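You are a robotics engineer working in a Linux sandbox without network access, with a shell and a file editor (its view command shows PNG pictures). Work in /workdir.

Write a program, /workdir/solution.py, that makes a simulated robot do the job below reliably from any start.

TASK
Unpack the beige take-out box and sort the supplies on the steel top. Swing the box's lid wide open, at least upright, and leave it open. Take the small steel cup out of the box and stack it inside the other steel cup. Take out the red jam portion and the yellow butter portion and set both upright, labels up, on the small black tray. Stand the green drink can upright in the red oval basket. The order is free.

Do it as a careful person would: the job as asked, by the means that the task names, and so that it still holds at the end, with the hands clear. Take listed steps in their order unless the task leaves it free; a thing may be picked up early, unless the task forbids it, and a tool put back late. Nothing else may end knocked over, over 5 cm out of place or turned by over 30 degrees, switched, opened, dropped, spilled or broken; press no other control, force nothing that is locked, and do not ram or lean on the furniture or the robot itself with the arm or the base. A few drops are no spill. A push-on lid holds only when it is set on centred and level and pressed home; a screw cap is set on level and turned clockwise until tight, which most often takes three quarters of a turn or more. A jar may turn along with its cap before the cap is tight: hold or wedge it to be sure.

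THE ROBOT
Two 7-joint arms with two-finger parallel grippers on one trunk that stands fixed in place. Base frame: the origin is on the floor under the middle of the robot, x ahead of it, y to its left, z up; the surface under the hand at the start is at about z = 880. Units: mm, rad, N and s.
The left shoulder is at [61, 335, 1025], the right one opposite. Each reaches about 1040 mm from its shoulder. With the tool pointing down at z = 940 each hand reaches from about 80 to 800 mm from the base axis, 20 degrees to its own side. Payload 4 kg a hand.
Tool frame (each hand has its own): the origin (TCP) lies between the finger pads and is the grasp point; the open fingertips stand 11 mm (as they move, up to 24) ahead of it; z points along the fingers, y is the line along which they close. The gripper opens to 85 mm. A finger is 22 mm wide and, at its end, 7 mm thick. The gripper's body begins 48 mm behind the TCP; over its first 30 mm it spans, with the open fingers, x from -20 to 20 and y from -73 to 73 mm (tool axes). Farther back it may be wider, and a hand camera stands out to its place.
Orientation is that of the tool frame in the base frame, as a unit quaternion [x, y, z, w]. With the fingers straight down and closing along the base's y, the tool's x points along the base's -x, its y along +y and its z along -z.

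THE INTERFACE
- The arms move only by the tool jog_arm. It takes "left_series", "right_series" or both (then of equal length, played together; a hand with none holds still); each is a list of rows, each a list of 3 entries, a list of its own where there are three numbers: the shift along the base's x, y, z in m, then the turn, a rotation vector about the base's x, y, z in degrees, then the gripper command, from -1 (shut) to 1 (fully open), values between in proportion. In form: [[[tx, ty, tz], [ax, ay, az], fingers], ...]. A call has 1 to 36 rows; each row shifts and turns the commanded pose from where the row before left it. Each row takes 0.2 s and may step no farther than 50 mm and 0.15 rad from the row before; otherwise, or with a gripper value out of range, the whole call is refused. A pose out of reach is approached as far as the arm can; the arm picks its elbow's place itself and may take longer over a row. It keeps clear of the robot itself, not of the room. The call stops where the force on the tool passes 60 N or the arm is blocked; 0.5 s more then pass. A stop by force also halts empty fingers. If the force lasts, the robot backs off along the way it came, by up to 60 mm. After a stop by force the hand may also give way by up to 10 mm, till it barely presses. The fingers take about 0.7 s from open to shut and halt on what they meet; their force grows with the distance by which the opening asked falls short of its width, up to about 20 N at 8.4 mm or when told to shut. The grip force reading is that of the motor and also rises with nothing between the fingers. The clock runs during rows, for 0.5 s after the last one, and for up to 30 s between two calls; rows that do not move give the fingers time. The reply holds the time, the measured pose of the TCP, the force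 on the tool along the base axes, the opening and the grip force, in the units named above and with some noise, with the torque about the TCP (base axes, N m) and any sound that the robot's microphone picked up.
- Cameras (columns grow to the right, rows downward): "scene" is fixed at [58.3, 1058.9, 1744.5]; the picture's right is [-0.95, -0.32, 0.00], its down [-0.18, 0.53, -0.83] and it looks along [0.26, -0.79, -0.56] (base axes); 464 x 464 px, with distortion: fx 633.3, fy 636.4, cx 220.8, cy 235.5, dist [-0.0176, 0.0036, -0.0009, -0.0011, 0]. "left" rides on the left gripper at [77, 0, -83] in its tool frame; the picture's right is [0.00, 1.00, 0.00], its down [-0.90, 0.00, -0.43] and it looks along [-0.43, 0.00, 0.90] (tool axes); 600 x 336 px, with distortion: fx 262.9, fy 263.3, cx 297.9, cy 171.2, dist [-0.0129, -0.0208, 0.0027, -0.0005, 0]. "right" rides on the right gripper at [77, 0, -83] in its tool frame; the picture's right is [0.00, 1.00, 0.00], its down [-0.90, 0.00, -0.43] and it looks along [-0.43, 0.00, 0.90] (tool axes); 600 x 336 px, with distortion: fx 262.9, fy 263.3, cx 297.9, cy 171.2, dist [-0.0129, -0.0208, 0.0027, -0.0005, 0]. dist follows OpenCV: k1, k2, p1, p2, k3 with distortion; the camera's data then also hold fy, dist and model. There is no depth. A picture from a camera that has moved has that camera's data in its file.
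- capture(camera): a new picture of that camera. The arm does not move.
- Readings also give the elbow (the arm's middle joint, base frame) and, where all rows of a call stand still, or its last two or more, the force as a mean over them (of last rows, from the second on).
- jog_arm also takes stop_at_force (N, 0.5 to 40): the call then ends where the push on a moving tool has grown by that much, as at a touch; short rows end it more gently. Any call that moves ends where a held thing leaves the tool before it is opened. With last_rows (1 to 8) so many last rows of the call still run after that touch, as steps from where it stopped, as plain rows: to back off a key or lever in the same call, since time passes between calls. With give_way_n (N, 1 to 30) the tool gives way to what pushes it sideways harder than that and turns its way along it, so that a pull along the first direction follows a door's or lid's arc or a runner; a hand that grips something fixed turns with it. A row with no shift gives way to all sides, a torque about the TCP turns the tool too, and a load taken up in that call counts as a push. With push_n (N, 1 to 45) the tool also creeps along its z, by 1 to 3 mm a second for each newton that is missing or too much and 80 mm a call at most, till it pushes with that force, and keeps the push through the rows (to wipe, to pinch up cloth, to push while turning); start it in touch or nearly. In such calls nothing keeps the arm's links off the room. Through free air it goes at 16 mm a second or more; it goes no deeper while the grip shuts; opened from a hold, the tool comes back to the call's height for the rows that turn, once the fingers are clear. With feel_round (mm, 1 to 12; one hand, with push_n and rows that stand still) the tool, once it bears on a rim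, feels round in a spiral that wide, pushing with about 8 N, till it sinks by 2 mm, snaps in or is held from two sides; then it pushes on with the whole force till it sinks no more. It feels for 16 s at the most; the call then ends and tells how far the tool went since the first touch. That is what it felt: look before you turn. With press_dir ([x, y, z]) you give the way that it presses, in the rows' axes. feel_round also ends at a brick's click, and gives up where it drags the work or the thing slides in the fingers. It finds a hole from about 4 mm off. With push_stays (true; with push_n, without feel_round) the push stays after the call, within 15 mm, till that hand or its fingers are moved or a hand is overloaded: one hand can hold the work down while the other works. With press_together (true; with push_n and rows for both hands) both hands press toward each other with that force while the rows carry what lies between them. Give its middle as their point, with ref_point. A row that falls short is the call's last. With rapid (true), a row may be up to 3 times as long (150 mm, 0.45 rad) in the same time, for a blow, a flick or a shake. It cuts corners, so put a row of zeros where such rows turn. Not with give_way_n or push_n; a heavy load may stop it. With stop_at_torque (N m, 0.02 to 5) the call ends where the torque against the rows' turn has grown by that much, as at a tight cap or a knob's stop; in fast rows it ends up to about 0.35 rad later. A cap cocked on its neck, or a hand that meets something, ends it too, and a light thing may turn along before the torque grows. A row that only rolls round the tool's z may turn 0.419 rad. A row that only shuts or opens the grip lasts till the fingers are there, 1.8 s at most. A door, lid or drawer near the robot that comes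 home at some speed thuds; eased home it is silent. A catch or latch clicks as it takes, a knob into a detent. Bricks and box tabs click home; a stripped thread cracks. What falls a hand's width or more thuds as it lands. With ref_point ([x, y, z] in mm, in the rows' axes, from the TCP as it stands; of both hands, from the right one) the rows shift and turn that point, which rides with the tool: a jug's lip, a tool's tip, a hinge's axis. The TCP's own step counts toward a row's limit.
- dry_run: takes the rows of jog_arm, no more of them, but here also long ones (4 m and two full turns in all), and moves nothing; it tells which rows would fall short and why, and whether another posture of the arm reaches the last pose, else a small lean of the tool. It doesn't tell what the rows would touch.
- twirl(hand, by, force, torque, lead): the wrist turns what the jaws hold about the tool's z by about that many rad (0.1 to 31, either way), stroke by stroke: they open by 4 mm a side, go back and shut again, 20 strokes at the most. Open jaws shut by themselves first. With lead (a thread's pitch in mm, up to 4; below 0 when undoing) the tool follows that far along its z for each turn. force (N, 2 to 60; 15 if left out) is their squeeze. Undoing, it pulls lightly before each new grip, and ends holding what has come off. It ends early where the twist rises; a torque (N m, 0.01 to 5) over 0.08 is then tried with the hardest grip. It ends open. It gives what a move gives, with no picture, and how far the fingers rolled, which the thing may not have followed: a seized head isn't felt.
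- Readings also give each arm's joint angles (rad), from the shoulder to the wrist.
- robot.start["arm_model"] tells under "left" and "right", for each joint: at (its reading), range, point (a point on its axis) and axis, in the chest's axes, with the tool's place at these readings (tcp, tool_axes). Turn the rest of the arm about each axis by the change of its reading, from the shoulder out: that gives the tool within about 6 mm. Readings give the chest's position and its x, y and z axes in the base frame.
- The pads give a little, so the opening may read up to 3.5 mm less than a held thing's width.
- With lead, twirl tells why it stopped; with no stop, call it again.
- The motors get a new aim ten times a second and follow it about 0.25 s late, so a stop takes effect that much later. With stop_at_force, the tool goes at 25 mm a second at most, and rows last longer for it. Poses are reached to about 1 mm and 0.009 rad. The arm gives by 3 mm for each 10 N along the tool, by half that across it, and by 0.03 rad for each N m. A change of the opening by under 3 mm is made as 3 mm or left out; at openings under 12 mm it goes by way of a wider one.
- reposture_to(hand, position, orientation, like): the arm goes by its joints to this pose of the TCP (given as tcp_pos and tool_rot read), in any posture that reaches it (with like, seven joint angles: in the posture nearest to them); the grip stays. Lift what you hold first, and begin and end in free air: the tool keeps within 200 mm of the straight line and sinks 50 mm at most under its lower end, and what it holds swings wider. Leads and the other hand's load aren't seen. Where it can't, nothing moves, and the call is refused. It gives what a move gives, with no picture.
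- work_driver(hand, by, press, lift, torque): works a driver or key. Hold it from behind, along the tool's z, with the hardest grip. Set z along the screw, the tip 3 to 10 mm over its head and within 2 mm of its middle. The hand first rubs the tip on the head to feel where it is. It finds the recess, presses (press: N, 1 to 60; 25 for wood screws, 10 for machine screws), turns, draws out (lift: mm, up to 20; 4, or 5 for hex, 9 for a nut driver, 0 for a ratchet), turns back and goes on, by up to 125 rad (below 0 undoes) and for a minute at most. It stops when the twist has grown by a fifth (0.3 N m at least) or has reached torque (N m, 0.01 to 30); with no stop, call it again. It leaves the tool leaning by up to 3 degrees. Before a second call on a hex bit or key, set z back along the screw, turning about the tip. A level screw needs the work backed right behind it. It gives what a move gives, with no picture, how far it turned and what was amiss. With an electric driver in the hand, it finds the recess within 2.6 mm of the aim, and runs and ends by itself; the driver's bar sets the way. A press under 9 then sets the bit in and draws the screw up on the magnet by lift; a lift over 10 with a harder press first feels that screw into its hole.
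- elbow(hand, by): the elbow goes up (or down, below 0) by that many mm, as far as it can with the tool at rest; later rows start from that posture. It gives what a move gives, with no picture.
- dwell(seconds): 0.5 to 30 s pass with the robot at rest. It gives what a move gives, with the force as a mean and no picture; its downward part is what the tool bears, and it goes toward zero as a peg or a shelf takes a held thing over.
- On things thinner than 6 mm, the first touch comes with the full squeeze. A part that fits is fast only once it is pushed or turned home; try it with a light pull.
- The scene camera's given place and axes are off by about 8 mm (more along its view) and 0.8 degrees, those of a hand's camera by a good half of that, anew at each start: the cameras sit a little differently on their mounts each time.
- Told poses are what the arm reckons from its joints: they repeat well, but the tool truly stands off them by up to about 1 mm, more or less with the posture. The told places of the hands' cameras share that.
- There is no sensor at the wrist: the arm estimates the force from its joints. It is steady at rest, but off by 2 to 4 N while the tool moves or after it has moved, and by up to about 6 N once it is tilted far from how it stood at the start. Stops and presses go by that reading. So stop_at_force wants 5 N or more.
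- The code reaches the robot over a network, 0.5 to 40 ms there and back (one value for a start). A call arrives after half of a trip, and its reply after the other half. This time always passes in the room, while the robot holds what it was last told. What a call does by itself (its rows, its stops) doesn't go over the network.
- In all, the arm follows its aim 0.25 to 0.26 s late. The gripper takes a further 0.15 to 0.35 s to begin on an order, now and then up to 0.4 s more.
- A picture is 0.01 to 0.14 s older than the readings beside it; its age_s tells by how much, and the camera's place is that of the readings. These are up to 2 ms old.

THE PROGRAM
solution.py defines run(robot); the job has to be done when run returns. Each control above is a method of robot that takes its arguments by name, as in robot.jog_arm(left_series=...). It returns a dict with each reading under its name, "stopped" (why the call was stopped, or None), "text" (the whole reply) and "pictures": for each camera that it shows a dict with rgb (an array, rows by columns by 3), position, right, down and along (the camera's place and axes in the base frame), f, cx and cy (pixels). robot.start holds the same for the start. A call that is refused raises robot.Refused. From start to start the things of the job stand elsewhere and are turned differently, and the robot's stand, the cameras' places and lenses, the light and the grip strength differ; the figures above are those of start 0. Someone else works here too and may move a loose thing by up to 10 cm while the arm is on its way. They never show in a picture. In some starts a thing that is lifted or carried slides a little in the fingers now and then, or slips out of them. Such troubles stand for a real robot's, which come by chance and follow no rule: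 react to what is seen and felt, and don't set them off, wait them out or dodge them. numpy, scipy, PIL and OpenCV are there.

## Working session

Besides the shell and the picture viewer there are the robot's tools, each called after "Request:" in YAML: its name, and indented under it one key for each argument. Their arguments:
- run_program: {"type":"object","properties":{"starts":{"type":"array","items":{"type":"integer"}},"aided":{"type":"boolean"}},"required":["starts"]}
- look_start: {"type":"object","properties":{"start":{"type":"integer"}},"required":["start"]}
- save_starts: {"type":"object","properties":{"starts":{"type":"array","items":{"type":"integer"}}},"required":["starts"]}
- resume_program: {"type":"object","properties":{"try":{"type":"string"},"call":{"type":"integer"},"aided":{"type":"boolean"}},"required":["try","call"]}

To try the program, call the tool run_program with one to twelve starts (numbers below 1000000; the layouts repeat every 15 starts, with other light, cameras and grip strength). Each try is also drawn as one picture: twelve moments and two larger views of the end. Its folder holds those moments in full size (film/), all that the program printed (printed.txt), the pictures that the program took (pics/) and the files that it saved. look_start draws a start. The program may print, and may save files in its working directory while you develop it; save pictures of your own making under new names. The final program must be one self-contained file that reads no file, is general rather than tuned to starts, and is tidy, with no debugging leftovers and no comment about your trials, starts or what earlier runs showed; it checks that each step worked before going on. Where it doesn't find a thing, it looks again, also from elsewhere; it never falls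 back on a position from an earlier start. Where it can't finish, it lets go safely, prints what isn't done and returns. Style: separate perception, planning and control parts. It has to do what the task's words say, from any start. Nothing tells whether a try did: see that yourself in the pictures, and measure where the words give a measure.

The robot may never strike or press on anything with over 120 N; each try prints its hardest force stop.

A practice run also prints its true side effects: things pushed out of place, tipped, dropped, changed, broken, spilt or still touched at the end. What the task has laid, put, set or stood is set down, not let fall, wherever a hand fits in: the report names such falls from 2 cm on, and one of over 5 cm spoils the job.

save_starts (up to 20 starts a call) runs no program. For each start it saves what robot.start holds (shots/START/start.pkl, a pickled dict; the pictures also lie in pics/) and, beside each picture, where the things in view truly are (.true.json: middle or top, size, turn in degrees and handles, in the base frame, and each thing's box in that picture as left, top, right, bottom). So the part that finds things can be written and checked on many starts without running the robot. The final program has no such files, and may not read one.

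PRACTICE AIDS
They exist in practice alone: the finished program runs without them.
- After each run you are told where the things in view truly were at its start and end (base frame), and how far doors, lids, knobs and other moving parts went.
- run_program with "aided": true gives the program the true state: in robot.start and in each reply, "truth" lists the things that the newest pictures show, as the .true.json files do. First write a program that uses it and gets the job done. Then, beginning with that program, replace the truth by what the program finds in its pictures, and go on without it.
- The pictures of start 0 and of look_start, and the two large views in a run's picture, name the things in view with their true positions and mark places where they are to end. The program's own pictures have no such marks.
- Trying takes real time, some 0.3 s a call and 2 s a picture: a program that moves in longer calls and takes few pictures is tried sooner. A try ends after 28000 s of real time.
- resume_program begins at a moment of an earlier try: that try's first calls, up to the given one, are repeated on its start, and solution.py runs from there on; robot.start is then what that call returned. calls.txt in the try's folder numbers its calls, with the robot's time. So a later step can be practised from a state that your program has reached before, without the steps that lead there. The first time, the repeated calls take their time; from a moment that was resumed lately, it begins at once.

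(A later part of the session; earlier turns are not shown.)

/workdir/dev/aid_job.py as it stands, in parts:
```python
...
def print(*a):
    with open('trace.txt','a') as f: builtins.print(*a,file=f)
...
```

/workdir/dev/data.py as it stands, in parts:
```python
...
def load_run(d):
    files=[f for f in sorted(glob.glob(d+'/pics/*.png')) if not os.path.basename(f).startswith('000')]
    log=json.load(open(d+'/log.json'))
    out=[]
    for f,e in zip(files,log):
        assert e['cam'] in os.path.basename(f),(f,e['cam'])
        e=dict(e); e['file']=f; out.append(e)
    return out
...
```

```bash
cd /workdir && cat dev/p3_plan.py dev/p4_ctrl.py
```

```text
# ======================================================================================
# Planning
# ======================================================================================
# A pose is [x, y, z, yaw, tilt]. At yaw 0 and tilt 0 the fingers point down and close along y;
# tilt swings them about their closing line, away from the camera's side. Yaw is not wrapped,
# so that a straight line between two poses never runs the wrist through its stop.

HOVER = 45.0


def make_pose(position, yaw, tilt):
    return np.array([*position, yaw, tilt], float)


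def tool_axes(poses):
    """The tool's axes, as columns, for one pose or many."""
    poses = np.asarray(poses)
    yaw, tilt = np.radians(poses[..., 3]), np.radians(poses[..., 4])
    cy, sy, ct, st = np.cos(yaw), np.sin(yaw), np.cos(tilt), np.sin(tilt)
    x = np.stack([-cy * ct, -sy * ct, -st], -1)
    y = np.stack([-sy, cy, 0 * yaw], -1)
    z = np.stack([cy * st, sy * st, -ct], -1)
    return np.stack([x, y, z], -1)


def shifted(pose, shift):
    return make_pose(pose[:3] + shift, *pose[3:])


def backed(pose, distance):
    return shifted(pose, -distance * tool_axes(pose)[:, 2])


def sample_way(way, step, turn):
    """Poses along a list of poses, at most step mm and turn degrees apart, without the first."""
    out = []
    for a, b in zip(way[:-1], way[1:]):
        count = max(np.linalg.norm((b - a)[:3]) / step, np.linalg.norm((b - a)[3:]) / turn, 1.0)
        out.append(np.linspace(a, b, int(np.ceil(count)) + 1)[1:])
    return np.concatenate(out)


def block_points(xs, ys, zs, spacing):
    """Points on the surface of a block."""
    axes = [np.linspace(lo, hi, max(2, int(np.ceil(abs(hi - lo) / spacing)) + 1)) for lo, hi in (xs, ys, zs)]
    grid = np.stack(np.meshgrid(*axes, indexing="ij"), -1)
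    inner = np.zeros(grid.shape[:3], bool)
    inner[1:-1, 1:-1, 1:-1] = True
    return grid[~inner]


def circle_points(radius, z, count):
    angle = np.linspace(0, 2 * np.pi, count, endpoint=False)
    return np.stack([radius * np.cos(angle), radius * np.sin(angle), np.full(count, z)], 1)


def hand_points(opening):
    """Points on the hand, in the tool frame."""
    inner, tip = opening / 2, tip_depth(opening)
    finger = np.concatenate([
        block_points((-11, 11), (inner, inner + 7.5), (tip - 38, tip), 9),
        block_points((-9, 9), (inner + 7.5, inner + 15), (tip - 44, tip - 18), 13),
        block_points((-19, 19), (inner, min(inner + 32, 73)), (tip - 58, tip - 44), 19),
        block_points((-20, 20), (0, 73), (-90, -50), 25)])
    body = [circle_points(48, z, 10) for z in range(-85, -330, -40)]
    cameras = [block_points((45, 105), (-25, 25), (-120, -72), 25), block_points((40, 100), (-48, 48), (-195, -145), 32)]
    return np.concatenate([finger, finger * [1, -1, 1], *body, *cameras])


def round_points(thing):
    """Points on a round thing, in the base frame."""
    shape = ROUND[thing.name]
    rings = [circle_points(shape.foot_radius + f * (shape.top_radius - shape.foot_radius), f * shape.height, 12)
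             for f in np.linspace(0, 1, 4)]
    turn = Rotation.align_vectors([thing.axis], [UP])[0]
    return turn.apply(np.concatenate(rings)) + thing.foot


def outline_distance(xy, half, corner):
    """Signed distance to a rectangle with rounded corners."""
    q = np.abs(xy) - (half - corner)
    return np.linalg.norm(np.maximum(q, 0), axis=-1) + np.minimum(q.max(-1), 0) - corner


def prism_distance(across, along):
    return np.hypot(np.maximum(across, 0), np.maximum(along, 0)) + np.minimum(np.maximum(across, along), 0)


def vessel_distance(outline, z, wall, height, floor):
    """Distance to an open vessel, from the distance to its outline and the height over its foot."""
    return np.minimum(prism_distance(np.abs(outline + wall / 2) - wall / 2, z - height),
                      prism_distance(outline, z - floor))


def lid_distance(box, points):
    hinge, axes = lid_frame(box.lid)
    p = (box.to_local(points) - hinge) @ axes.T
    shell = prism_distance(outline_distance(p[..., :2] - [BOX_HALF[0], 0], BOX_HALF, BOX_CORNER),
                           np.abs(p[..., 2] - LID_DEPTH / 2) - LID_DEPTH / 2)
    tab = prism_distance(outline_distance(p[..., :2] - [LID_TAB - 10, 0], np.array([10.0, 22.0]), 1.0),
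                         np.abs(p[..., 2] - 2) - 2)
    return np.minimum(shell, tab)


def thing_distance(thing, points, with_lid=True):
    """Signed distance from points to a thing."""
    if thing.name in ROUND:
        shape = ROUND[thing.name]
        offset = points - thing.foot
        z = offset @ thing.axis
        radius = np.sqrt(np.maximum((offset ** 2).sum(-1) - z ** 2, 0))
        wall = np.interp(z, [0, shape.height], [shape.foot_radius, shape.top_radius])
        return prism_distance(radius - wall, np.abs(z - shape.height / 2) - shape.height / 2)
    p = thing.to_local(points)
    xy, z = p[..., :2], p[..., 2]
    if thing.name == "tray":
        return vessel_distance(outline_distance(xy, TRAY_HALF, TRAY_CORNER), z, 6.0, TRAY_HEIGHT, TRAY_FLOOR)
    if thing.name == "basket":
        rise = np.clip(z / BASKET_HEIGHT, 0, 1)[..., None]
        half = BASKET_FOOT_HALF + rise * (BASKET_HALF - BASKET_FOOT_HALF)
        size = np.linalg.norm(xy / half, axis=-1)
        outline = size * (size - 1) / np.maximum(np.linalg.norm(xy / half ** 2, axis=-1), 1e-9)
        outline = np.where(size < 0.05, -half.min(-1), outline)
        return vessel_distance(0.75 * outline, z, 3.0, BASKET_HEIGHT, BASKET_FLOOR)
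    base = vessel_distance(outline_distance(xy, BOX_HALF, BOX_CORNER), z, 3.0, BOX_HEIGHT, BOX_FLOOR)
    return np.minimum(base, lid_distance(thing, points)) if with_lid else base


def clearance(poses, points, things, with_lid=True):
    """For each pose, the least distance from the tool-frame points to the top and the things."""
    poses = np.atleast_2d(poses)
    placed = np.einsum("nij,mj->nmi", tool_axes(poses), points) + poses[:, None, :3]
    least = (placed[..., 2] - TOP_Z).min(1)
    for thing in things:
        least = np.minimum(least, thing_distance(thing, placed, with_lid).min(1))
    return least


class Reach:
    """Tells which poses an arm takes with ease, with its elbow up."""

    def __init__(self, start, hand):
        model = start["arm_model"][hand]
        joints = np.array(model["point"])
        self.side = SIDE[hand]
        self.shoulder = joints[1] + start["chest position"]
        self.upper = np.linalg.norm(joints[3] - joints[1])
        self.fore = np.linalg.norm(joints[5] - joints[3])
        self.tool = np.linalg.norm(model["tcp"] - joints[5])
        self.wrist_bend = np.degrees(model["range"][5][1])

    def margin(self, poses):
        """How far each pose is from the arm's limits, in mm or degrees; below 0 it is out."""
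        poses = np.atleast_2d(poses)
        axes = tool_axes(poses)
        span = poses[:, :3] - self.tool * axes[:, :, 2] - self.shoulder
        length = np.linalg.norm(span, axis=1)
        out = unit(span)
        over = unit(UP - out * out[:, 2:])
        inward = (self.upper ** 2 - self.fore ** 2 + length ** 2) / (2 * length)
        elbow = out * inward[:, None] + over * np.sqrt(np.maximum(self.upper ** 2 - inward ** 2, 0))[:, None]
        forearm = unit(span - elbow)
        bend = np.degrees(np.arccos(np.clip((forearm * axes[:, :, 2]).sum(1), -1, 1)))
        hinge = np.cross(forearm, axes[:, :, 2])
        roll = np.degrees(np.arctan2(-(hinge * axes[:, :, 0]).sum(1), (hinge * axes[:, :, 1]).sum(1)))
        rough = poses[:, 3] - np.degrees(np.arctan2(span[:, 1], span[:, 0]))
        roll = self.side * (rough + (roll - rough + 180) % 360 - 180)
        return np.min([self.upper + self.fore - 14 - length, length - 280, self.wrist_bend - 4 - bend, bend - 15,
                       roll - 10, 330 - roll], axis=0)

    def orientations(self, tilts, step=10):
        return [(self.side * yaw, tilt) for yaw in range(-30, 271, step) for tilt in tilts]


@dataclass
class Transfer:
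    """One thing taken from one place to another by one hand."""
    hand: str
    grasp: np.ndarray
    release: np.ndarray
    cost: float


def grip_position(thing, yaw, tilt):
    """Where the TCP is when the fingers hold the thing."""
    shape = ROUND[thing.name]
    ahead = tip_depth(2 * shape.top_radius) - shape.grip_overlap
    return backed(make_pose(thing.along(shape.height - shape.grip_below_top), yaw, tilt), ahead)


def shortfall(value, wanted):
    return np.maximum(wanted - value, 0)


def grip_costs(reach, thing, orientations, obstacles):
    """The poses that hold the thing in these orientations, and how awkward each is to get to."""
    shape = ROUND[thing.name]
    poses = np.array([grip_position(thing, *o) for o in orientations])
    lift = np.array([shifted(p, 55 * UP) for p in poses])
    near = np.array([backed(p, 20.0) for p in poses])
    hover = np.array([backed(p, shape.grip_below_top + HOVER + 30) for p in poses])
    margin = np.min([reach.margin(p) for p in (poses, lift, hover)], axis=0)
    cost = np.full(len(poses), np.inf)
    ok = margin > 0
    if ok.any():
        points = hand_points(shape.opening)
        room = np.min([clearance(p[ok], points, obstacles) for p in (poses, near, hover)], axis=0)
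        cost[ok] = np.where(room > 0.5, 1.5 * shortfall(room, 7) ** 2 + 0.3 * shortfall(room, 25), np.inf)
    return poses, cost + 0.5 * shortfall(margin, 20)


def plan_transfers(reaches, thing, goal, pick_obstacles, place_obstacles, hands=HANDS):
    """Ways to take the thing to the goal, the easiest first."""
    plans = []
    for hand in hands:
        reach = reaches[hand]
        orientations = np.array(reach.orientations(range(-40, 41, 5)), float)
        grasps, grasp_cost = grip_costs(reach, thing, orientations, pick_obstacles)
        releases, release_cost = grip_costs(reach, goal, orientations, place_obstacles)
        yaw, tilt = orientations.T
        cost = (grasp_cost + 0.4 * np.abs(tilt) + 0.01 * tilt ** 2 + 0.02 * np.abs(yaw))[:, None] + release_cost
        cost = np.where(tilt[:, None] == tilt, cost + 0.04 * np.abs(yaw[:, None] - yaw), np.inf)
        cost = cost - 0.02 * SIDE[hand] * (thing.foot[1] + goal.foot[1])
        best = cost.argmin(1)
        plans += [Transfer(hand, grasps[i], releases[j], cost[i, j]) for i, j in enumerate(best) if np.isfinite(cost[i, j])]
    return sorted(plans, key=lambda plan: plan.cost)


def rest_pose(hand):
    return make_pose((330.0, SIDE[hand] * 310.0, 1180.0), SIDE[hand] * 30.0, 0.0)


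def plan_route(reach, start, end, points, obstacles, lowest, margin):
    """A way from start to end that rises, crosses no lower than lowest and sinks again."""
    def at(pose, z):
        return make_pose((pose[0], pose[1], max(z, pose[2])), *pose[3:])

    def drawn_in(pose, distance):
        return shifted(pose, distance * unit((reach.shoulder - pose[:3]) * [1, 1, 0]))

    best, best_score = None, -np.inf
    for z in lowest + np.array([0, 8, 16, 25, 40, 60, 90, 130, 170, 220]):
        a, b = at(start, z), at(end, z)
        middles = [[], [drawn_in((a + b) / 2, 80)]] + [[drawn_in(a, d), drawn_in(b, d)] for d in (100, 180, 260)]
        for middle in middles:
            way = [start, a, *middle, b, end]
            spare = reach.margin(sample_way(way, 30.0, 10.0)).min() + 6
            if 5 * spare < best_score:
                continue
            crossing = sample_way([a, a, *middle, b], 12.0, 6.0)
            score = min(clearance(crossing, points, obstacles).min() - margin, 0) + 5 * min(spare, 0)
            if score == 0:
                return way[1:]
            if score > best_score:
                best, best_score = way[1:], score
    return best if best_score > 3 - margin else None


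def lid_way(box, yaw, tilt, final):
    """Poses that slip the shut fingers under the lid's front edge and push it back to final."""
    axes = tool_axes(make_pose(np.zeros(3), yaw, tilt))
    corner = tip_depth(0.0) * axes[:, 2] - 11.0 * axes[:, 0]

    def pose(angle, out, deep):
        hinge, lid_axes = lid_frame(angle)
        return make_pose(box.to_base(hinge + np.array([out, 0, deep]) @ lid_axes) - corner, yaw, tilt)

    def on_arc(angle):
        return pose(angle, np.interp(angle, [40, 55, 70, 85], [135, 125, 110, 100]),
                    np.interp(angle, [40, 55, 70, 85], [-5, 5, 20, 24]))

    if box.lid < 50:
        entry = [pose(box.lid, 215, 0), pose(box.lid, 185, -22), pose(box.lid, 135, -22)]
    else:
        entry = [backed(on_arc(box.lid - 10), 90), on_arc(box.lid - 10)]
    arc = [on_arc(angle) for angle in np.linspace(min(box.lid + 12, final), final, 10)]
    return entry + arc + [shifted(backed(arc[-1], 70), box.to_base(np.array([-50.0, 0, 0])) - box.foot)]


def plan_lid(reaches, box, obstacles, final):
    """Hands and ways that open the lid, the easiest first."""
    plans = []
    for hand in HANDS:
        for turn in (0, -10, 10, -20, 20):
            for tilt in (50, 45, 55, 40):
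                way = lid_way(box, box.yaw + turn, tilt, final)
                spare = reaches[hand].margin(np.array(way)).min()
                room = clearance(np.array(way), hand_points(0.0), obstacles, with_lid=False).min()
                if spare > 0 and room > 2:
                    cost = (abs(turn) + abs(tilt - 50) + shortfall(spare, 20) + 2 * shortfall(room, 15)
                            - 0.02 * SIDE[hand] * box.foot[1])
                    plans.append((cost, hand, way))
    return [plan[1:] for plan in sorted(plans, key=lambda plan: plan[0])]


# ======================================================================================
# Control
# ======================================================================================

MAX_ROWS = 36


class Arms:
    """Moves the hands and keeps the newest readings."""

    def __init__(self, robot):
        self.robot = robot
        self.readings = robot.start
        self.opening = {hand: 85.0 for hand in HANDS}
        self.yaw = {hand: 0.0 for hand in HANDS}

    def frame(self, hand):
        """The measured place and axes of the tool."""
        return (np.array(self.readings[hand + "_tcp_pos"], float),
                Rotation.from_quat(self.readings[hand + "_tool_rot"]).as_matrix())

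    def pose(self, hand):
        position, axes = self.frame(hand)
        yaw = np.degrees(np.arctan2(-axes[0, 1], axes[1, 1]))
        yaw = self.yaw[hand] + (yaw - self.yaw[hand] + 180) % 360 - 180
        return make_pose(position, yaw, np.degrees(np.arctan2(-axes[2, 0], -axes[2, 2])))

    def width(self, hand):
        return self.readings[hand + "_width"]

    def rows(self, hand, poses):
        position, axes = self.frame(hand)
        fingers = float(np.clip(self.opening[hand] / 42.5 - 1, -1, 1))
        rows = []
        for pose, next_axes in zip(poses, tool_axes(poses)):
            turn = Rotation.from_matrix(next_axes @ axes.T).as_rotvec(degrees=True)
            rows.append([((pose[:3] - position) / 1000).tolist(), turn.tolist(), fingers])
            position, axes = pose[:3], next_axes
        return rows

    def send(self, hand, rows, **options):
        self.readings = self.robot.jog_arm(**{hand + "_series": rows}, **options)
        trace(self, hand, rows, options)
        return self.readings["stopped"]

    def move(self, hand, way, step=40.0, turn=7.0, **options):
        """Follows the poses; gives the reason where the arm stopped early, else None."""
        poses = sample_way([self.pose(hand), *way], step, turn)
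        for first in range(0, len(poses), MAX_ROWS):
            part = poses[first:first + MAX_ROWS]
            before = self.pose(hand)
            stopped = self.send(hand, self.rows(hand, part), **options)
            passed = np.vstack([before, part])
            nearest = np.linalg.norm(passed[:, :3] - self.frame(hand)[0], axis=1).argmin() if stopped else -1
            self.yaw[hand] = passed[nearest, 3]
            if stopped:
                return stopped
        return None

    def can_follow(self, hand, way):
        poses = sample_way([self.pose(hand), *way], 400.0, 60.0)[:MAX_ROWS]
        reply = self.robot.dry_run(**{hand + "_series": self.rows(hand, poses)})
        if "fall short" in reply["text"]: print("   dry:", reply["text"])
        return "would fall short" not in reply["text"]

    def set_fingers(self, hand, opening):
        self.opening[hand] = opening
        self.send(hand, [[[0, 0, 0], [0, 0, 0], float(np.clip(opening / 42.5 - 1, -1, 1))]])
        return self.width(hand)
```

```bash
cd /workdir && cat dev/aid_job.py dev/core.py dev/data.py dev/t_fing2.py
```

```text
import json
LOG=[]
import builtins
def print(*a):
    with open('trace.txt','a') as f: builtins.print(*a,file=f)
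def trace(arms,h,rows,opt):
    r=arms.readings
    extra={k:v for k,v in r.items() if k not in ('text','truth','pictures','time','stopped') and not k.startswith(('left','right','chest'))}
    print('  t',r['time'],h,len(rows),'pos',np.round(arms.pose(h)).astype(int).tolist(),'F',r[h+'_wrist_force'],'w',r[h+'_width'],'g',r[h+'_gripper_force'],'q',np.round(r[h+'_joint angles'],1).tolist(),'STOP '+str(r['stopped']) if r['stopped'] else '',extra if extra and 'force on the tool changed' not in str(extra) else '')
NAMES={'jam portion':'jam','butter portion':'butter','drink can':'can','bill tray':'tray','serving basket':'basket','take-out box':'box'}
class Eyes:
    def __init__(s,robot,arms):
        s.robot=robot;s.arms=arms;s.things={};s.raw={}
        s.take(robot.start['truth'])
    def take(s,truth):
        cups=[t for t in truth if t['name']=='sauce cup']
        prep=[t for t in truth if t['name']=='sauce cup prep']
        for t in truth:
            n=NAMES.get(t['name'])
            if t['name']=='sauce cup':
                c=np.array(t['centre'])
                if prep: n='other cup' if np.linalg.norm(c-np.array(prep[0]['top'])-[0,0,14])<3 else 'cup'
                else: n='other cup' if 'other cup' in s.things and np.linalg.norm(c-s.things['other cup'].along(18))<2 else 'cup'
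            if t['name']=='take-out box lid':
                p=np.array(t['pivot']); ax=t['axis']; yaw=np.degrees(np.arctan2(-ax[0],ax[1]))
                s.things['box']=Thing('box',p-about_z(yaw)@[75,0,40],yaw,lid=t['now'])
            if n and n!='box':
                new=Thing(n,np.array([*t['centre'][:2],t['foot_top_z'][0]]),t['yaw'])
                if n in s.things and np.linalg.norm(new.foot-s.things[n].foot)>2: print('   moved',n,s.things[n].foot,'->',t['centre'],t['yaw'],t['tilt'])
                s.things[n]=new; s.raw[n]=t
    def look(s,cam,tag):
        rep=s.robot.capture(camera=cam); s.take(rep['truth'])
        p=rep['pictures'][cam]
        LOG.append(dict(tag=tag,cam=cam,truth=rep['truth'],pos=p['position'].tolist(),readings={k:v for k,v in s.arms.readings.items() if k.startswith(cam)}))
        json.dump(LOG,open('log.json','w'))
class Job:
    def __init__(s,robot):
        s.arms=Arms(robot); s.eyes=Eyes(robot,s.arms); s.reach={h:Reach(robot.start,h) for h in HANDS}; s.things=s.eyes.things
    def others(s,*names): return [t for n,t in s.things.items() if n not in names]
    def travel(s,h,pose):
        way=plan_route(s.reach[h],s.arms.pose(h),pose,hand_points(s.arms.opening[h]),s.others(),1050.,20.)
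        if way is None: print('NO ROUTE',h,pose); raise RuntimeError
        s.arms.move(h,way)
    def use(s,h):
        o='left' if h=='right' else 'right'
        if np.linalg.norm((s.arms.pose(o)-rest_pose(o))[:3])>10: s.travel(o,rest_pose(o))
    def goal(s,name):
        T=s.things
        if name=='can': return Thing(name,T['basket'].foot+BASKET_FLOOR*UP),['basket']
        if name=='cup': return Thing(name,T['other cup'].foot+19*UP),['other cup']
        return Thing(name,T['tray'].to_base(np.array([38. if name=='jam' else -38.,0,TRAY_FLOOR]))),[]
    def transfer(s,name):
        A=s.arms; shape=ROUND[name]
        goal,skip=s.goal(name)
        plans=plan_transfers(s.reach,s.things[name],goal,s.others(name),s.others(name,*skip))
        print(name,'plans',len(plans),[(p.hand,p.grasp[3:].tolist(),p.release[3],round(p.cost,1)) for p in plans[:3]])
        for plan in plans[:5]:
            h=plan.hand; s.use(h)
            route=plan_route(s.reach[h],A.pose(h),backed(plan.grasp,shape.grip_below_top+HOVER+50),hand_points(85),s.others(),1050.,20.)
            if route and A.can_follow(h,[*route,plan.grasp,shifted(plan.grasp,55*UP),shifted(plan.release,55*UP),plan.release]): break
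        if A.opening[h]!=85: A.set_fingers(h,85)
        s.travel(h,backed(plan.grasp,shape.grip_below_top+HOVER+50)); s.eyes.look(h,'far '+name)
        for i in range(3):
            g=grip_position(s.things[name],*plan.grasp[3:])
            A.opening[h]=shape.opening
            A.move(h,[backed(g,shape.grip_below_top+HOVER)],step=20); s.eyes.look(h,'near '+name)
            g2=grip_position(s.things[name],*plan.grasp[3:])
            if np.linalg.norm(g2-g)<2: break
        if A.move(h,[g2],step=5,stop_at_force=8): print('touch on way down')
        w=A.set_fingers(h,0); s.eyes.look(h,'held '+name)
        pos,axes=A.frame(h); held=(round_points(s.things[name])-pos)@axes
        goal,skip=s.goal(name)
        rel=grip_position(goal,*plan.release[3:])
        pts=np.concatenate([hand_points(w),held])
        view=shifted(rel,42*UP+(0 if name=='can' else 62)*(about_z(rel[3])@[1,0,0]))
        way=plan_route(s.reach[h],A.pose(h),view,pts,s.others(name),A.pose(h)[2]+15,10.) or plan_route(s.reach[h],A.pose(h),shifted(rel,42*UP),pts,s.others(name),A.pose(h)[2]+15,10.)
        st=A.move(h,way,step=22,turn=5); s.eyes.look(h,'carried '+name)
        if st:
            builtins.print('SLIP',name,st)
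            A.robot.dwell(seconds=2); s.eyes.look(h,'lost '+name); s.eyes.look('scene','lost '+name); A.set_fingers(h,85); A.move(h,[backed(A.pose(h),80)]); s.eyes.look(h,'lost2 '+name); return False
        goal,skip=s.goal(name); rel2=grip_position(goal,*plan.release[3:])
        A.move(h,[shifted(rel2,38*UP)],step=15)
        A.move(h,[shifted(rel2,18*UP)],step=10)
        A.move(h,[shifted(rel2,-3*UP)],step=2,stop_at_force=6)
        A.set_fingers(h,shape.opening)
        A.move(h,[backed(A.pose(h),shape.grip_below_top+HOVER+30)],step=15); s.eyes.look(h,'placed '+name)
        if np.linalg.norm(s.things[name].foot-goal.foot)>4: builtins.print('OFF',name,s.eyes.raw[name]['centre'],goal.foot)
        print('  result',s.eyes.raw[name],'goal',goal.foot)
        return np.linalg.norm(s.things[name].foot-s.goal(name)[0].foot)<15
    def lid(s):
        A=s.arms
        plans=plan_lid(s.reach,s.things['box'],s.others(),113.)
        print('lid plans',len(plans),[(h,w[0][3:].tolist()) for h,w in plans[:3]])
        for h,way in plans[:4]:
            s.use(h)
            route=plan_route(s.reach[h],A.pose(h),way[0],hand_points(85),s.others(),1050.,20.)
            if route and A.can_follow(h,route+way): break
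        if A.opening[h]!=85: A.set_fingers(h,85)
        s.travel(h,shifted(way[0],[-10,0,40])); s.eyes.look(h,'lid0')
        way=lid_way(s.things['box'],*way[0][3:],113.)
        A.set_fingers(h,0); A.move(h,way[:1],step=20);s.eyes.look(h,'lid1')
        A.move(h,way[1:],step=12); A.set_fingers(h,85); s.eyes.look(h,'lid2')
        print('  lid',s.things['box'])
def run(robot):
    j=Job(robot); A=j.arms
    for h in HANDS:
        sd=SIDE[h]
        A.move(h,[make_pose((600,sd*150,1180),sd*10,-5)]); j.eyes.look(h,'survey')
        A.move(h,[make_pose((430,sd*120,1180),sd*20,-15)]); j.eyes.look(h,'survey')
        A.move(h,[rest_pose(h)])
    for name in ('can','lid','butter','jam','cup'):
        if name=='lid': j.lid(); continue
        for i in range(3):
            if j.transfer(name): break
            if j.eyes.raw[name]['tilt']>20: break
    for h in HANDS:
        j.use(h); sd=SIDE[h]
        if A.opening[h]!=85: A.set_fingers(h,85)
        j.travel(h,make_pose((520,sd*130,1170),sd*15,-10)); j.eyes.look(h,'final')
    j.travel('right',rest_pose('right'))
import numpy as np, cv2
from scipy.spatial.transform import Rotation
from data import *
def edge_field(image,scale=1.0):
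    smooth=cv2.GaussianBlur(image,(0,0),0.8*scale)
    gx=cv2.Scharr(smooth,cv2.CV_32F,1,0,scale=1/32); gy=cv2.Scharr(smooth,cv2.CV_32F,0,1,scale=1/32)
    xx,yy,xy=[cv2.GaussianBlur(a.sum(2),(0,0),0.6*scale) for a in (gx*gx,gy*gy,gx*gy)]
    m=np.sqrt(xx+yy); around=cv2.GaussianBlur(m,(0,0),3.5*scale)
    w=np.clip((m-around)/(around+1.0/scale),0,2)/(xx+yy+1e-6)
    return np.dstack([(xx-yy)*w,2*xy*w])
def opp(rgb):
    r,g,b=np.moveaxis(rgb.astype(np.float32),2,0)
    return np.dstack([(r+g+b)/3,r-g,(r+g)/2-b])
class V:
    def __init__(s,p):
        s.p=p; s.edges=edge_field(opp(p['rgb'])); s.wide=cv2.GaussianBlur(s.edges,(0,0),2.5)
        s.A0=np.stack([p['right'],p['down'],p['along']],1); s.set(np.zeros(6))
    def set(s,m):
        s.A=s.A0@Rotation.from_rotvec(m[3:],degrees=True).as_matrix(); s.c=s.p['position']+s.A0@m[:3]
    def pix(s,c):
        p=s.p;x=c[...,0]/c[...,2];y=c[...,1]/c[...,2];r=np.minimum(x*x+y*y,2.2);k1,k2,p1,p2,k3=p['dist']
        return np.stack([p['f']*(x*k+2*p1*x*y+p2*(r+2*x*x))+p['cx'],p['fy']*(y*k+p1*(r+2*y*y)+2*p2*x*y)+p['cy']],-1)
    def project(s,X): return s.pix((X-s.c)@s.A)
    def rays(s,uv):
        p=s.p;K=np.array([[p['f'],0,p['cx']],[0,p['fy'],p['cy']],[0,0,1]])
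        xy=cv2.undistortPointsIter(np.array(uv,float).reshape(-1,1,2),K,p['dist'].astype(float),None,None,(3,30,1e-8)).reshape(-1,2)
        return np.c_[xy,np.ones(len(xy))]@s.A.T
    def ev(s,uv,field):
        mid=((uv[...,1:,:]+uv[...,:-1,:])/2).astype(np.float32); d=np.diff(uv,axis=-2); n=(d**2).sum(-1)+1e-9
        e=cv2.remap(field,mid,None,cv2.INTER_LINEAR)
        return (e[...,0]*(d[...,1]**2-d[...,0]**2)-e[...,1]*2*d[...,0]*d[...,1])/n
    def ev_mount(s,X,M,field):
        c=(X-s.p['position'])@s.A0
        c=np.einsum('nmi,nij->nmj',c[None]-M[:,None,:3],Rotation.from_rotvec(M[:,3:],degrees=True).as_matrix())
        return s.ev(s.pix(c),field)
def cem(f,x,sig,n=300,it=10,seed=0):
    rng=np.random.default_rng(seed); x=np.array(x,float); C=np.diag(np.array(sig,float)**2)
    for i in range(it):
        X=rng.multivariate_normal(x,C,n); X[0]=x; sc=f(X,i/(it-1)); E=X[np.argsort(-sc)[:n//8]]
        x=E.mean(0); C=0.8*np.atleast_2d(np.cov(E.T))*1.3+0.2*C
    return x,f(x[None],1)[0]
a=np.linspace(0,2*np.pi,49)
def ring(c,r,z): return np.stack([c[0]+r*np.cos(a),c[1]+r*np.sin(a),z+0*a],1)
def rz(y):
    return Rotation.from_euler('z',y,degrees=True).as_matrix()
def curves(T,tag):
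    C=[]
    for n in('jam','butter'):
        if n in T and tag.split()[0] in('far','near','placed','lid0','final') and T[n]['foot_top_z'][0]<886 and 'can' not in tag: C.append(ring(T[n]['centre'],19,911.4))
    for n in('cup','other cup'):
        if n in T and (tag in('survey',) and n!='cup' or tag in('far cup','near cup','lid0','near jam','near butter','far jam','far butter')): C.append(ring(T[n]['centre'],31,T[n]['foot_top_z'][0]+36.8))
    if 'basket' in T and tag in('survey','final','placed can'):
        b=T['basket']; C.append(np.stack([113*np.cos(a),78*np.sin(a),0*a],1)@rz(b['yaw']).T+[*b['centre'][:2],924])
    return C
def calib(d,h):
    items=[]
    for e in load_run(d):
        if e['cam']!=h: continue
        C=curves(truth_of(e),e['tag'])
        if C: items.append((V(load_pic(e['file'])),C))
    def f(M,t):
        return sum(v.ev_mount(X,M,v.wide if t<0.5 else v.edges).mean(1) for v,C in items for X in C)/sum(len(C) for v,C in items)
    return cem(f,np.zeros(6),[3,3,3,.4,.4,.4],n=200,it=16)
if __name__=='__main__':
    out={}
    for d in runs():
        for h in('left','right'):
            m,sc=calib(d,h); out[d,h]=m; print(d[-11:],h,np.round(m,2),round(sc,2))
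    pickle.dump(out,open('/workdir/dev/mounts.pkl','wb'))
import json,glob,os,sys,pickle
import numpy as np, cv2
from scipy.spatial.transform import Rotation
def load_pic(f):
    p=json.load(open(f.replace('.png','.json')))
    p={k:(np.array(v) if isinstance(v,list) else v) for k,v in p.items()}
    p['rgb']=cv2.imread(f)[:,:,::-1].copy(); p['file']=f
    return p
def load_run(d):
    files=[f for f in sorted(glob.glob(d+'/pics/*.png')) if not os.path.basename(f).startswith('000')]
    log=json.load(open(d+'/log.json'))
    out=[]
    for f,e in zip(files,log):
        assert e['cam'] in os.path.basename(f),(f,e['cam'])
        e=dict(e); e['file']=f; out.append(e)
    return out
def runs(pat='00[34]_*'): return sorted(glob.glob('/workdir/runs/'+pat))
def truth_of(e):
    T={}
    tr=e['truth']; prep=[t for t in tr if t['name']=='sauce cup prep']
    N={'jam portion':'jam','butter portion':'butter','drink can':'can','bill tray':'tray','serving basket':'basket','take-out box':'box','take-out box lid':'lid'}
    for t in tr:
        if t['name'] in N: T[N[t['name']]]=t
        if t['name']=='sauce cup':
            T['other cup' if t['foot_top_z'][0]<=881 else 'cup']=t
    return T
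def frame_of(e):
    r=e['readings'];h=e['cam']
    return np.array(r[h+'_tcp_pos']),Rotation.from_quat(r[h+'_tool_rot']).as_matrix()
from core import *
M=pickle.load(open('mounts.pkl','rb'))
CAM=np.array([77.1,0,-82.4]); t=np.radians(25.48); AX=np.array([[0,1,0],[-np.cos(t),0,-np.sin(t)],[-np.sin(t),0,np.cos(t)]]).T
def lines(g):
    L=[]
    for s in(1,-1):
        w=42.55
        for A,B,n in [((-7,w,g[0]),(7,w,g[0]),10),((g[1],w,7),(g[1],w,-22),12),((10,w+1.5,g[2]),(10,w+6,g[2]),6),((11,w+g[3],8),(11,w+g[3],-25),12),((11,w+g[4],7),(11,w+g[4],-25),12),((11,w+2.5,g[5]),(11,w+6,g[5]),5),((7,w+g[6],-6),(7,w+g[6],-24),8)]:
            L.append(np.linspace(A,B,n+1)*[1,s,1])
    return L
D={}
for (d,h),m in M.items():
    R=load_run(d)
    E=[e for e in R if e['cam']==h and e['readings'][h+'_width']>84.5]
    vs=[V(load_pic(e['file'])) for e in E]
    v=vs[0]; v.edges=np.mean([x.edges for x in vs],0); v.wide=cv2.GaussianBlur(v.edges,(0,0),2.5); v.p=dict(v.p,position=CAM); v.A0=AX
    items=[]
    for e in R:
        if e['cam']!=h: continue
        C=curves(truth_of(e),e['tag'])
        if C: items.append((V(load_pic(e['file'])),C))
    D[d,h]=(v,items)
g=np.array([10.5,-10.5,10,7.3,1.8,-27,13.5])
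def fs(v,L,Ms,field): return sum(v.ev_mount(X,Ms,field).sum(1) for X in L)/sum(len(X)-1 for X in L)
for it in range(3):
    L=lines(g)
    for k,(v,items) in D.items():
        def f(Ms,t):
            return 0.5*fs(v,L,Ms,v.wide if t<.3 and it==0 else v.edges)+sum(u.ev_mount(X,Ms,u.edges).mean(1) for u,C in items for X in C)/sum(len(C) for u,C in items)
        M[k],sc=cem(f,M[k],np.array([1,1,1.5,.2,.2,.2])*(1 if it==0 else .5),n=120,it=12)
    for i in range(7):
        best=[]
        for dd in np.arange(-3,3.01,.1):
            gg=g.copy(); gg[i]+=dd; LL=lines(gg)
            best.append([np.mean([v.ev_mount(LL[i+7*s],M[k][None],v.edges).mean() for k,(v,_) in D.items()]) for s in(0,1)])
        best=np.array(best); print(i,np.round(g[i]-3+.1*best.argmax(0),1),np.round(best.max(0),2),end=' | '); g[i]+=-3+.1*best.sum(1).argmax()
    print(); print(np.round(g,2))
pickle.dump(M,open('mounts2.pkl','wb'))
L=lines(g); err=[]
for k,(v,items) in D.items():
    def f(Ms,t): return fs(v,L,Ms,v.wide if t<.45 else v.edges)-0.004*((Ms/[4,4,4,.4,.4,.4])**2).sum(1)
    m,sc=cem(f,np.zeros(6),[4,4,4,.4,.4,.4],n=400,it=20)
    o=[]
    for P in ([0,0,45.],[0,0,110],[60,0,110],[0,100,350]):
        P=np.array(P); v.set(M[k]); uv=v.project(P[None]); v.set(m); r=v.rays(uv)[0]; Q=v.c+r*(P[2]-v.c[2])/r[2]; o+=list((Q-P)[:2])
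    err.append(o); 
    if np.abs(o[:4]).max()>1.5: print(k,np.round(m-M[k],2),np.round(o,1),round(sc,2))
err=np.array(err);print(np.round(err.mean(0),2),np.round(err.std(0),2)); print(np.round(np.array(list(M.values())).std(0),2),np.round(np.array(list(M.values())).mean(0),2))
```

```bash
cd /workdir && cat dev/mont.py; ls runs/004_start1/pics | head -80 | grep png | tr '\n' ' '; python3 - <<'E'
import sys; sys.path.insert(0,'dev')
from data import *
for e in load_run('runs/004_start2'): print(os.path.basename(e['file']),e['tag'],end='; ')
E
python3 dev/mont.py /tmp/m.png 3 1 runs/004_start2/pics/000_left.png runs/004_start2/pics/000_right.png $(ls runs/004_start2/pics/*.png | grep -v 000_ | head -10)
```

```text
import sys,glob
from PIL import Image,ImageDraw
def mont(files,out,cols=3,scale=1.0):
    ims=[Image.open(f).convert('RGB') for f in files]
    w=int(max(i.width for i in ims)*scale);h=int(max(i.height for i in ims)*scale)
    W=Image.new('RGB',(w*cols,h*((len(ims)+cols-1)//cols)))
    for k,(i,f) in enumerate(zip(ims,files)):
        i=i.resize((int(i.width*scale),int(i.height*scale)),Image.LANCZOS)
        ImageDraw.Draw(i).text((2,2),'/'.join(f.split('/')[-3:]).replace('pics/',''),fill=(255,0,255))
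        W.paste(i,(w*(k%cols),h*(k//cols)))
    W.save(out)
if __name__=='__main__':
    mont(sys.argv[4:],sys.argv[1],int(sys.argv[2]),float(sys.argv[3]))
000_left.png 000_right.png 000_scene.png 002_left.png 004_left.png 008_right.png 010_right.png 015_right.png 017_right.png 021_right.png 024_right.png 031_right.png 034_right.png 038_right.png 043_right.png 048_left.png 050_left.png 054_left.png 057_left.png 064_left.png 069_left.png 071_left.png 074_left.png 077_left.png 080_left.png 087_left.png 092_right.png 094_right.png 098_right.png 100_right.png 108_right.png 114_left.png 116_left.png 119_left.png 122_left.png 129_left.png 132_left.png 137_right.png 002_left.png survey; 004_left.png survey; 008_right.png survey; 010_right.png survey; 015_right.png far can; 017_right.png near can; 019_right.png near can; 021_right.png near can; 025_right.png held can; 028_right.png carried can; 035_right.png placed can; 038_right.png lid0; 042_right.png lid1; 047_right.png lid2; 052_left.png far butter; 054_left.png near butter; 058_left.png held butter; 061_left.png carried butter; 068_left.png placed butter; 073_right.png far jam; 075_right.png near jam; 079_right.png held jam; 082_right.png carried jam; 089_right.png placed jam; 095_left.png far cup; 098_left.png near cup; 101_left.png held cup; 104_left.png carried cup; 111_left.png placed cup; 114_left.png final; 119_right.png final; 
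```

View /tmp/m.png

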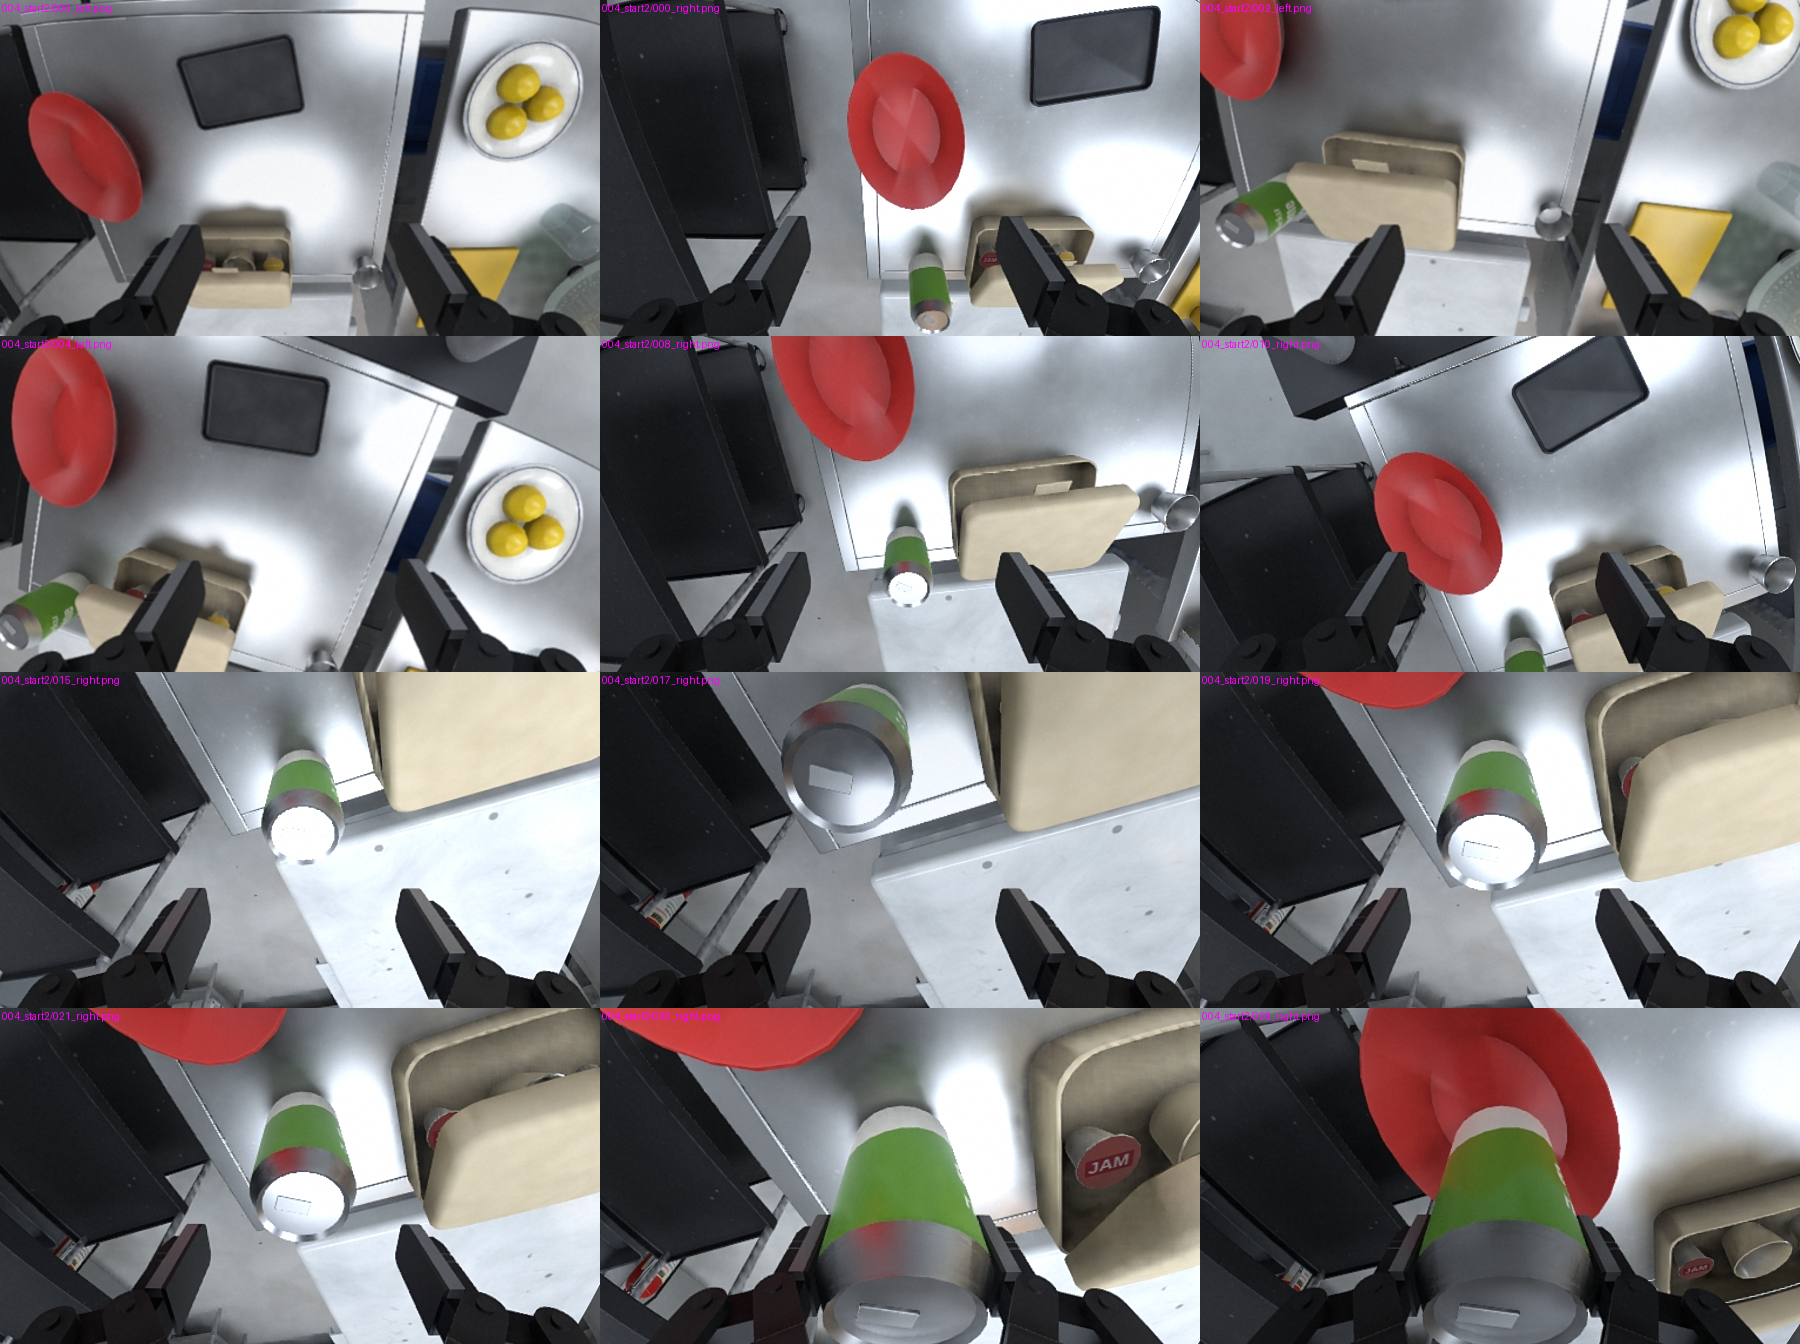

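```bash
cd /workdir && python3 dev/mont.py /tmp/m.png 4 0.8 $(ls runs/004_start2/pics/*.png | grep -v 000_ | tail -n +11 | head -20)
```

```text
(no output)
```

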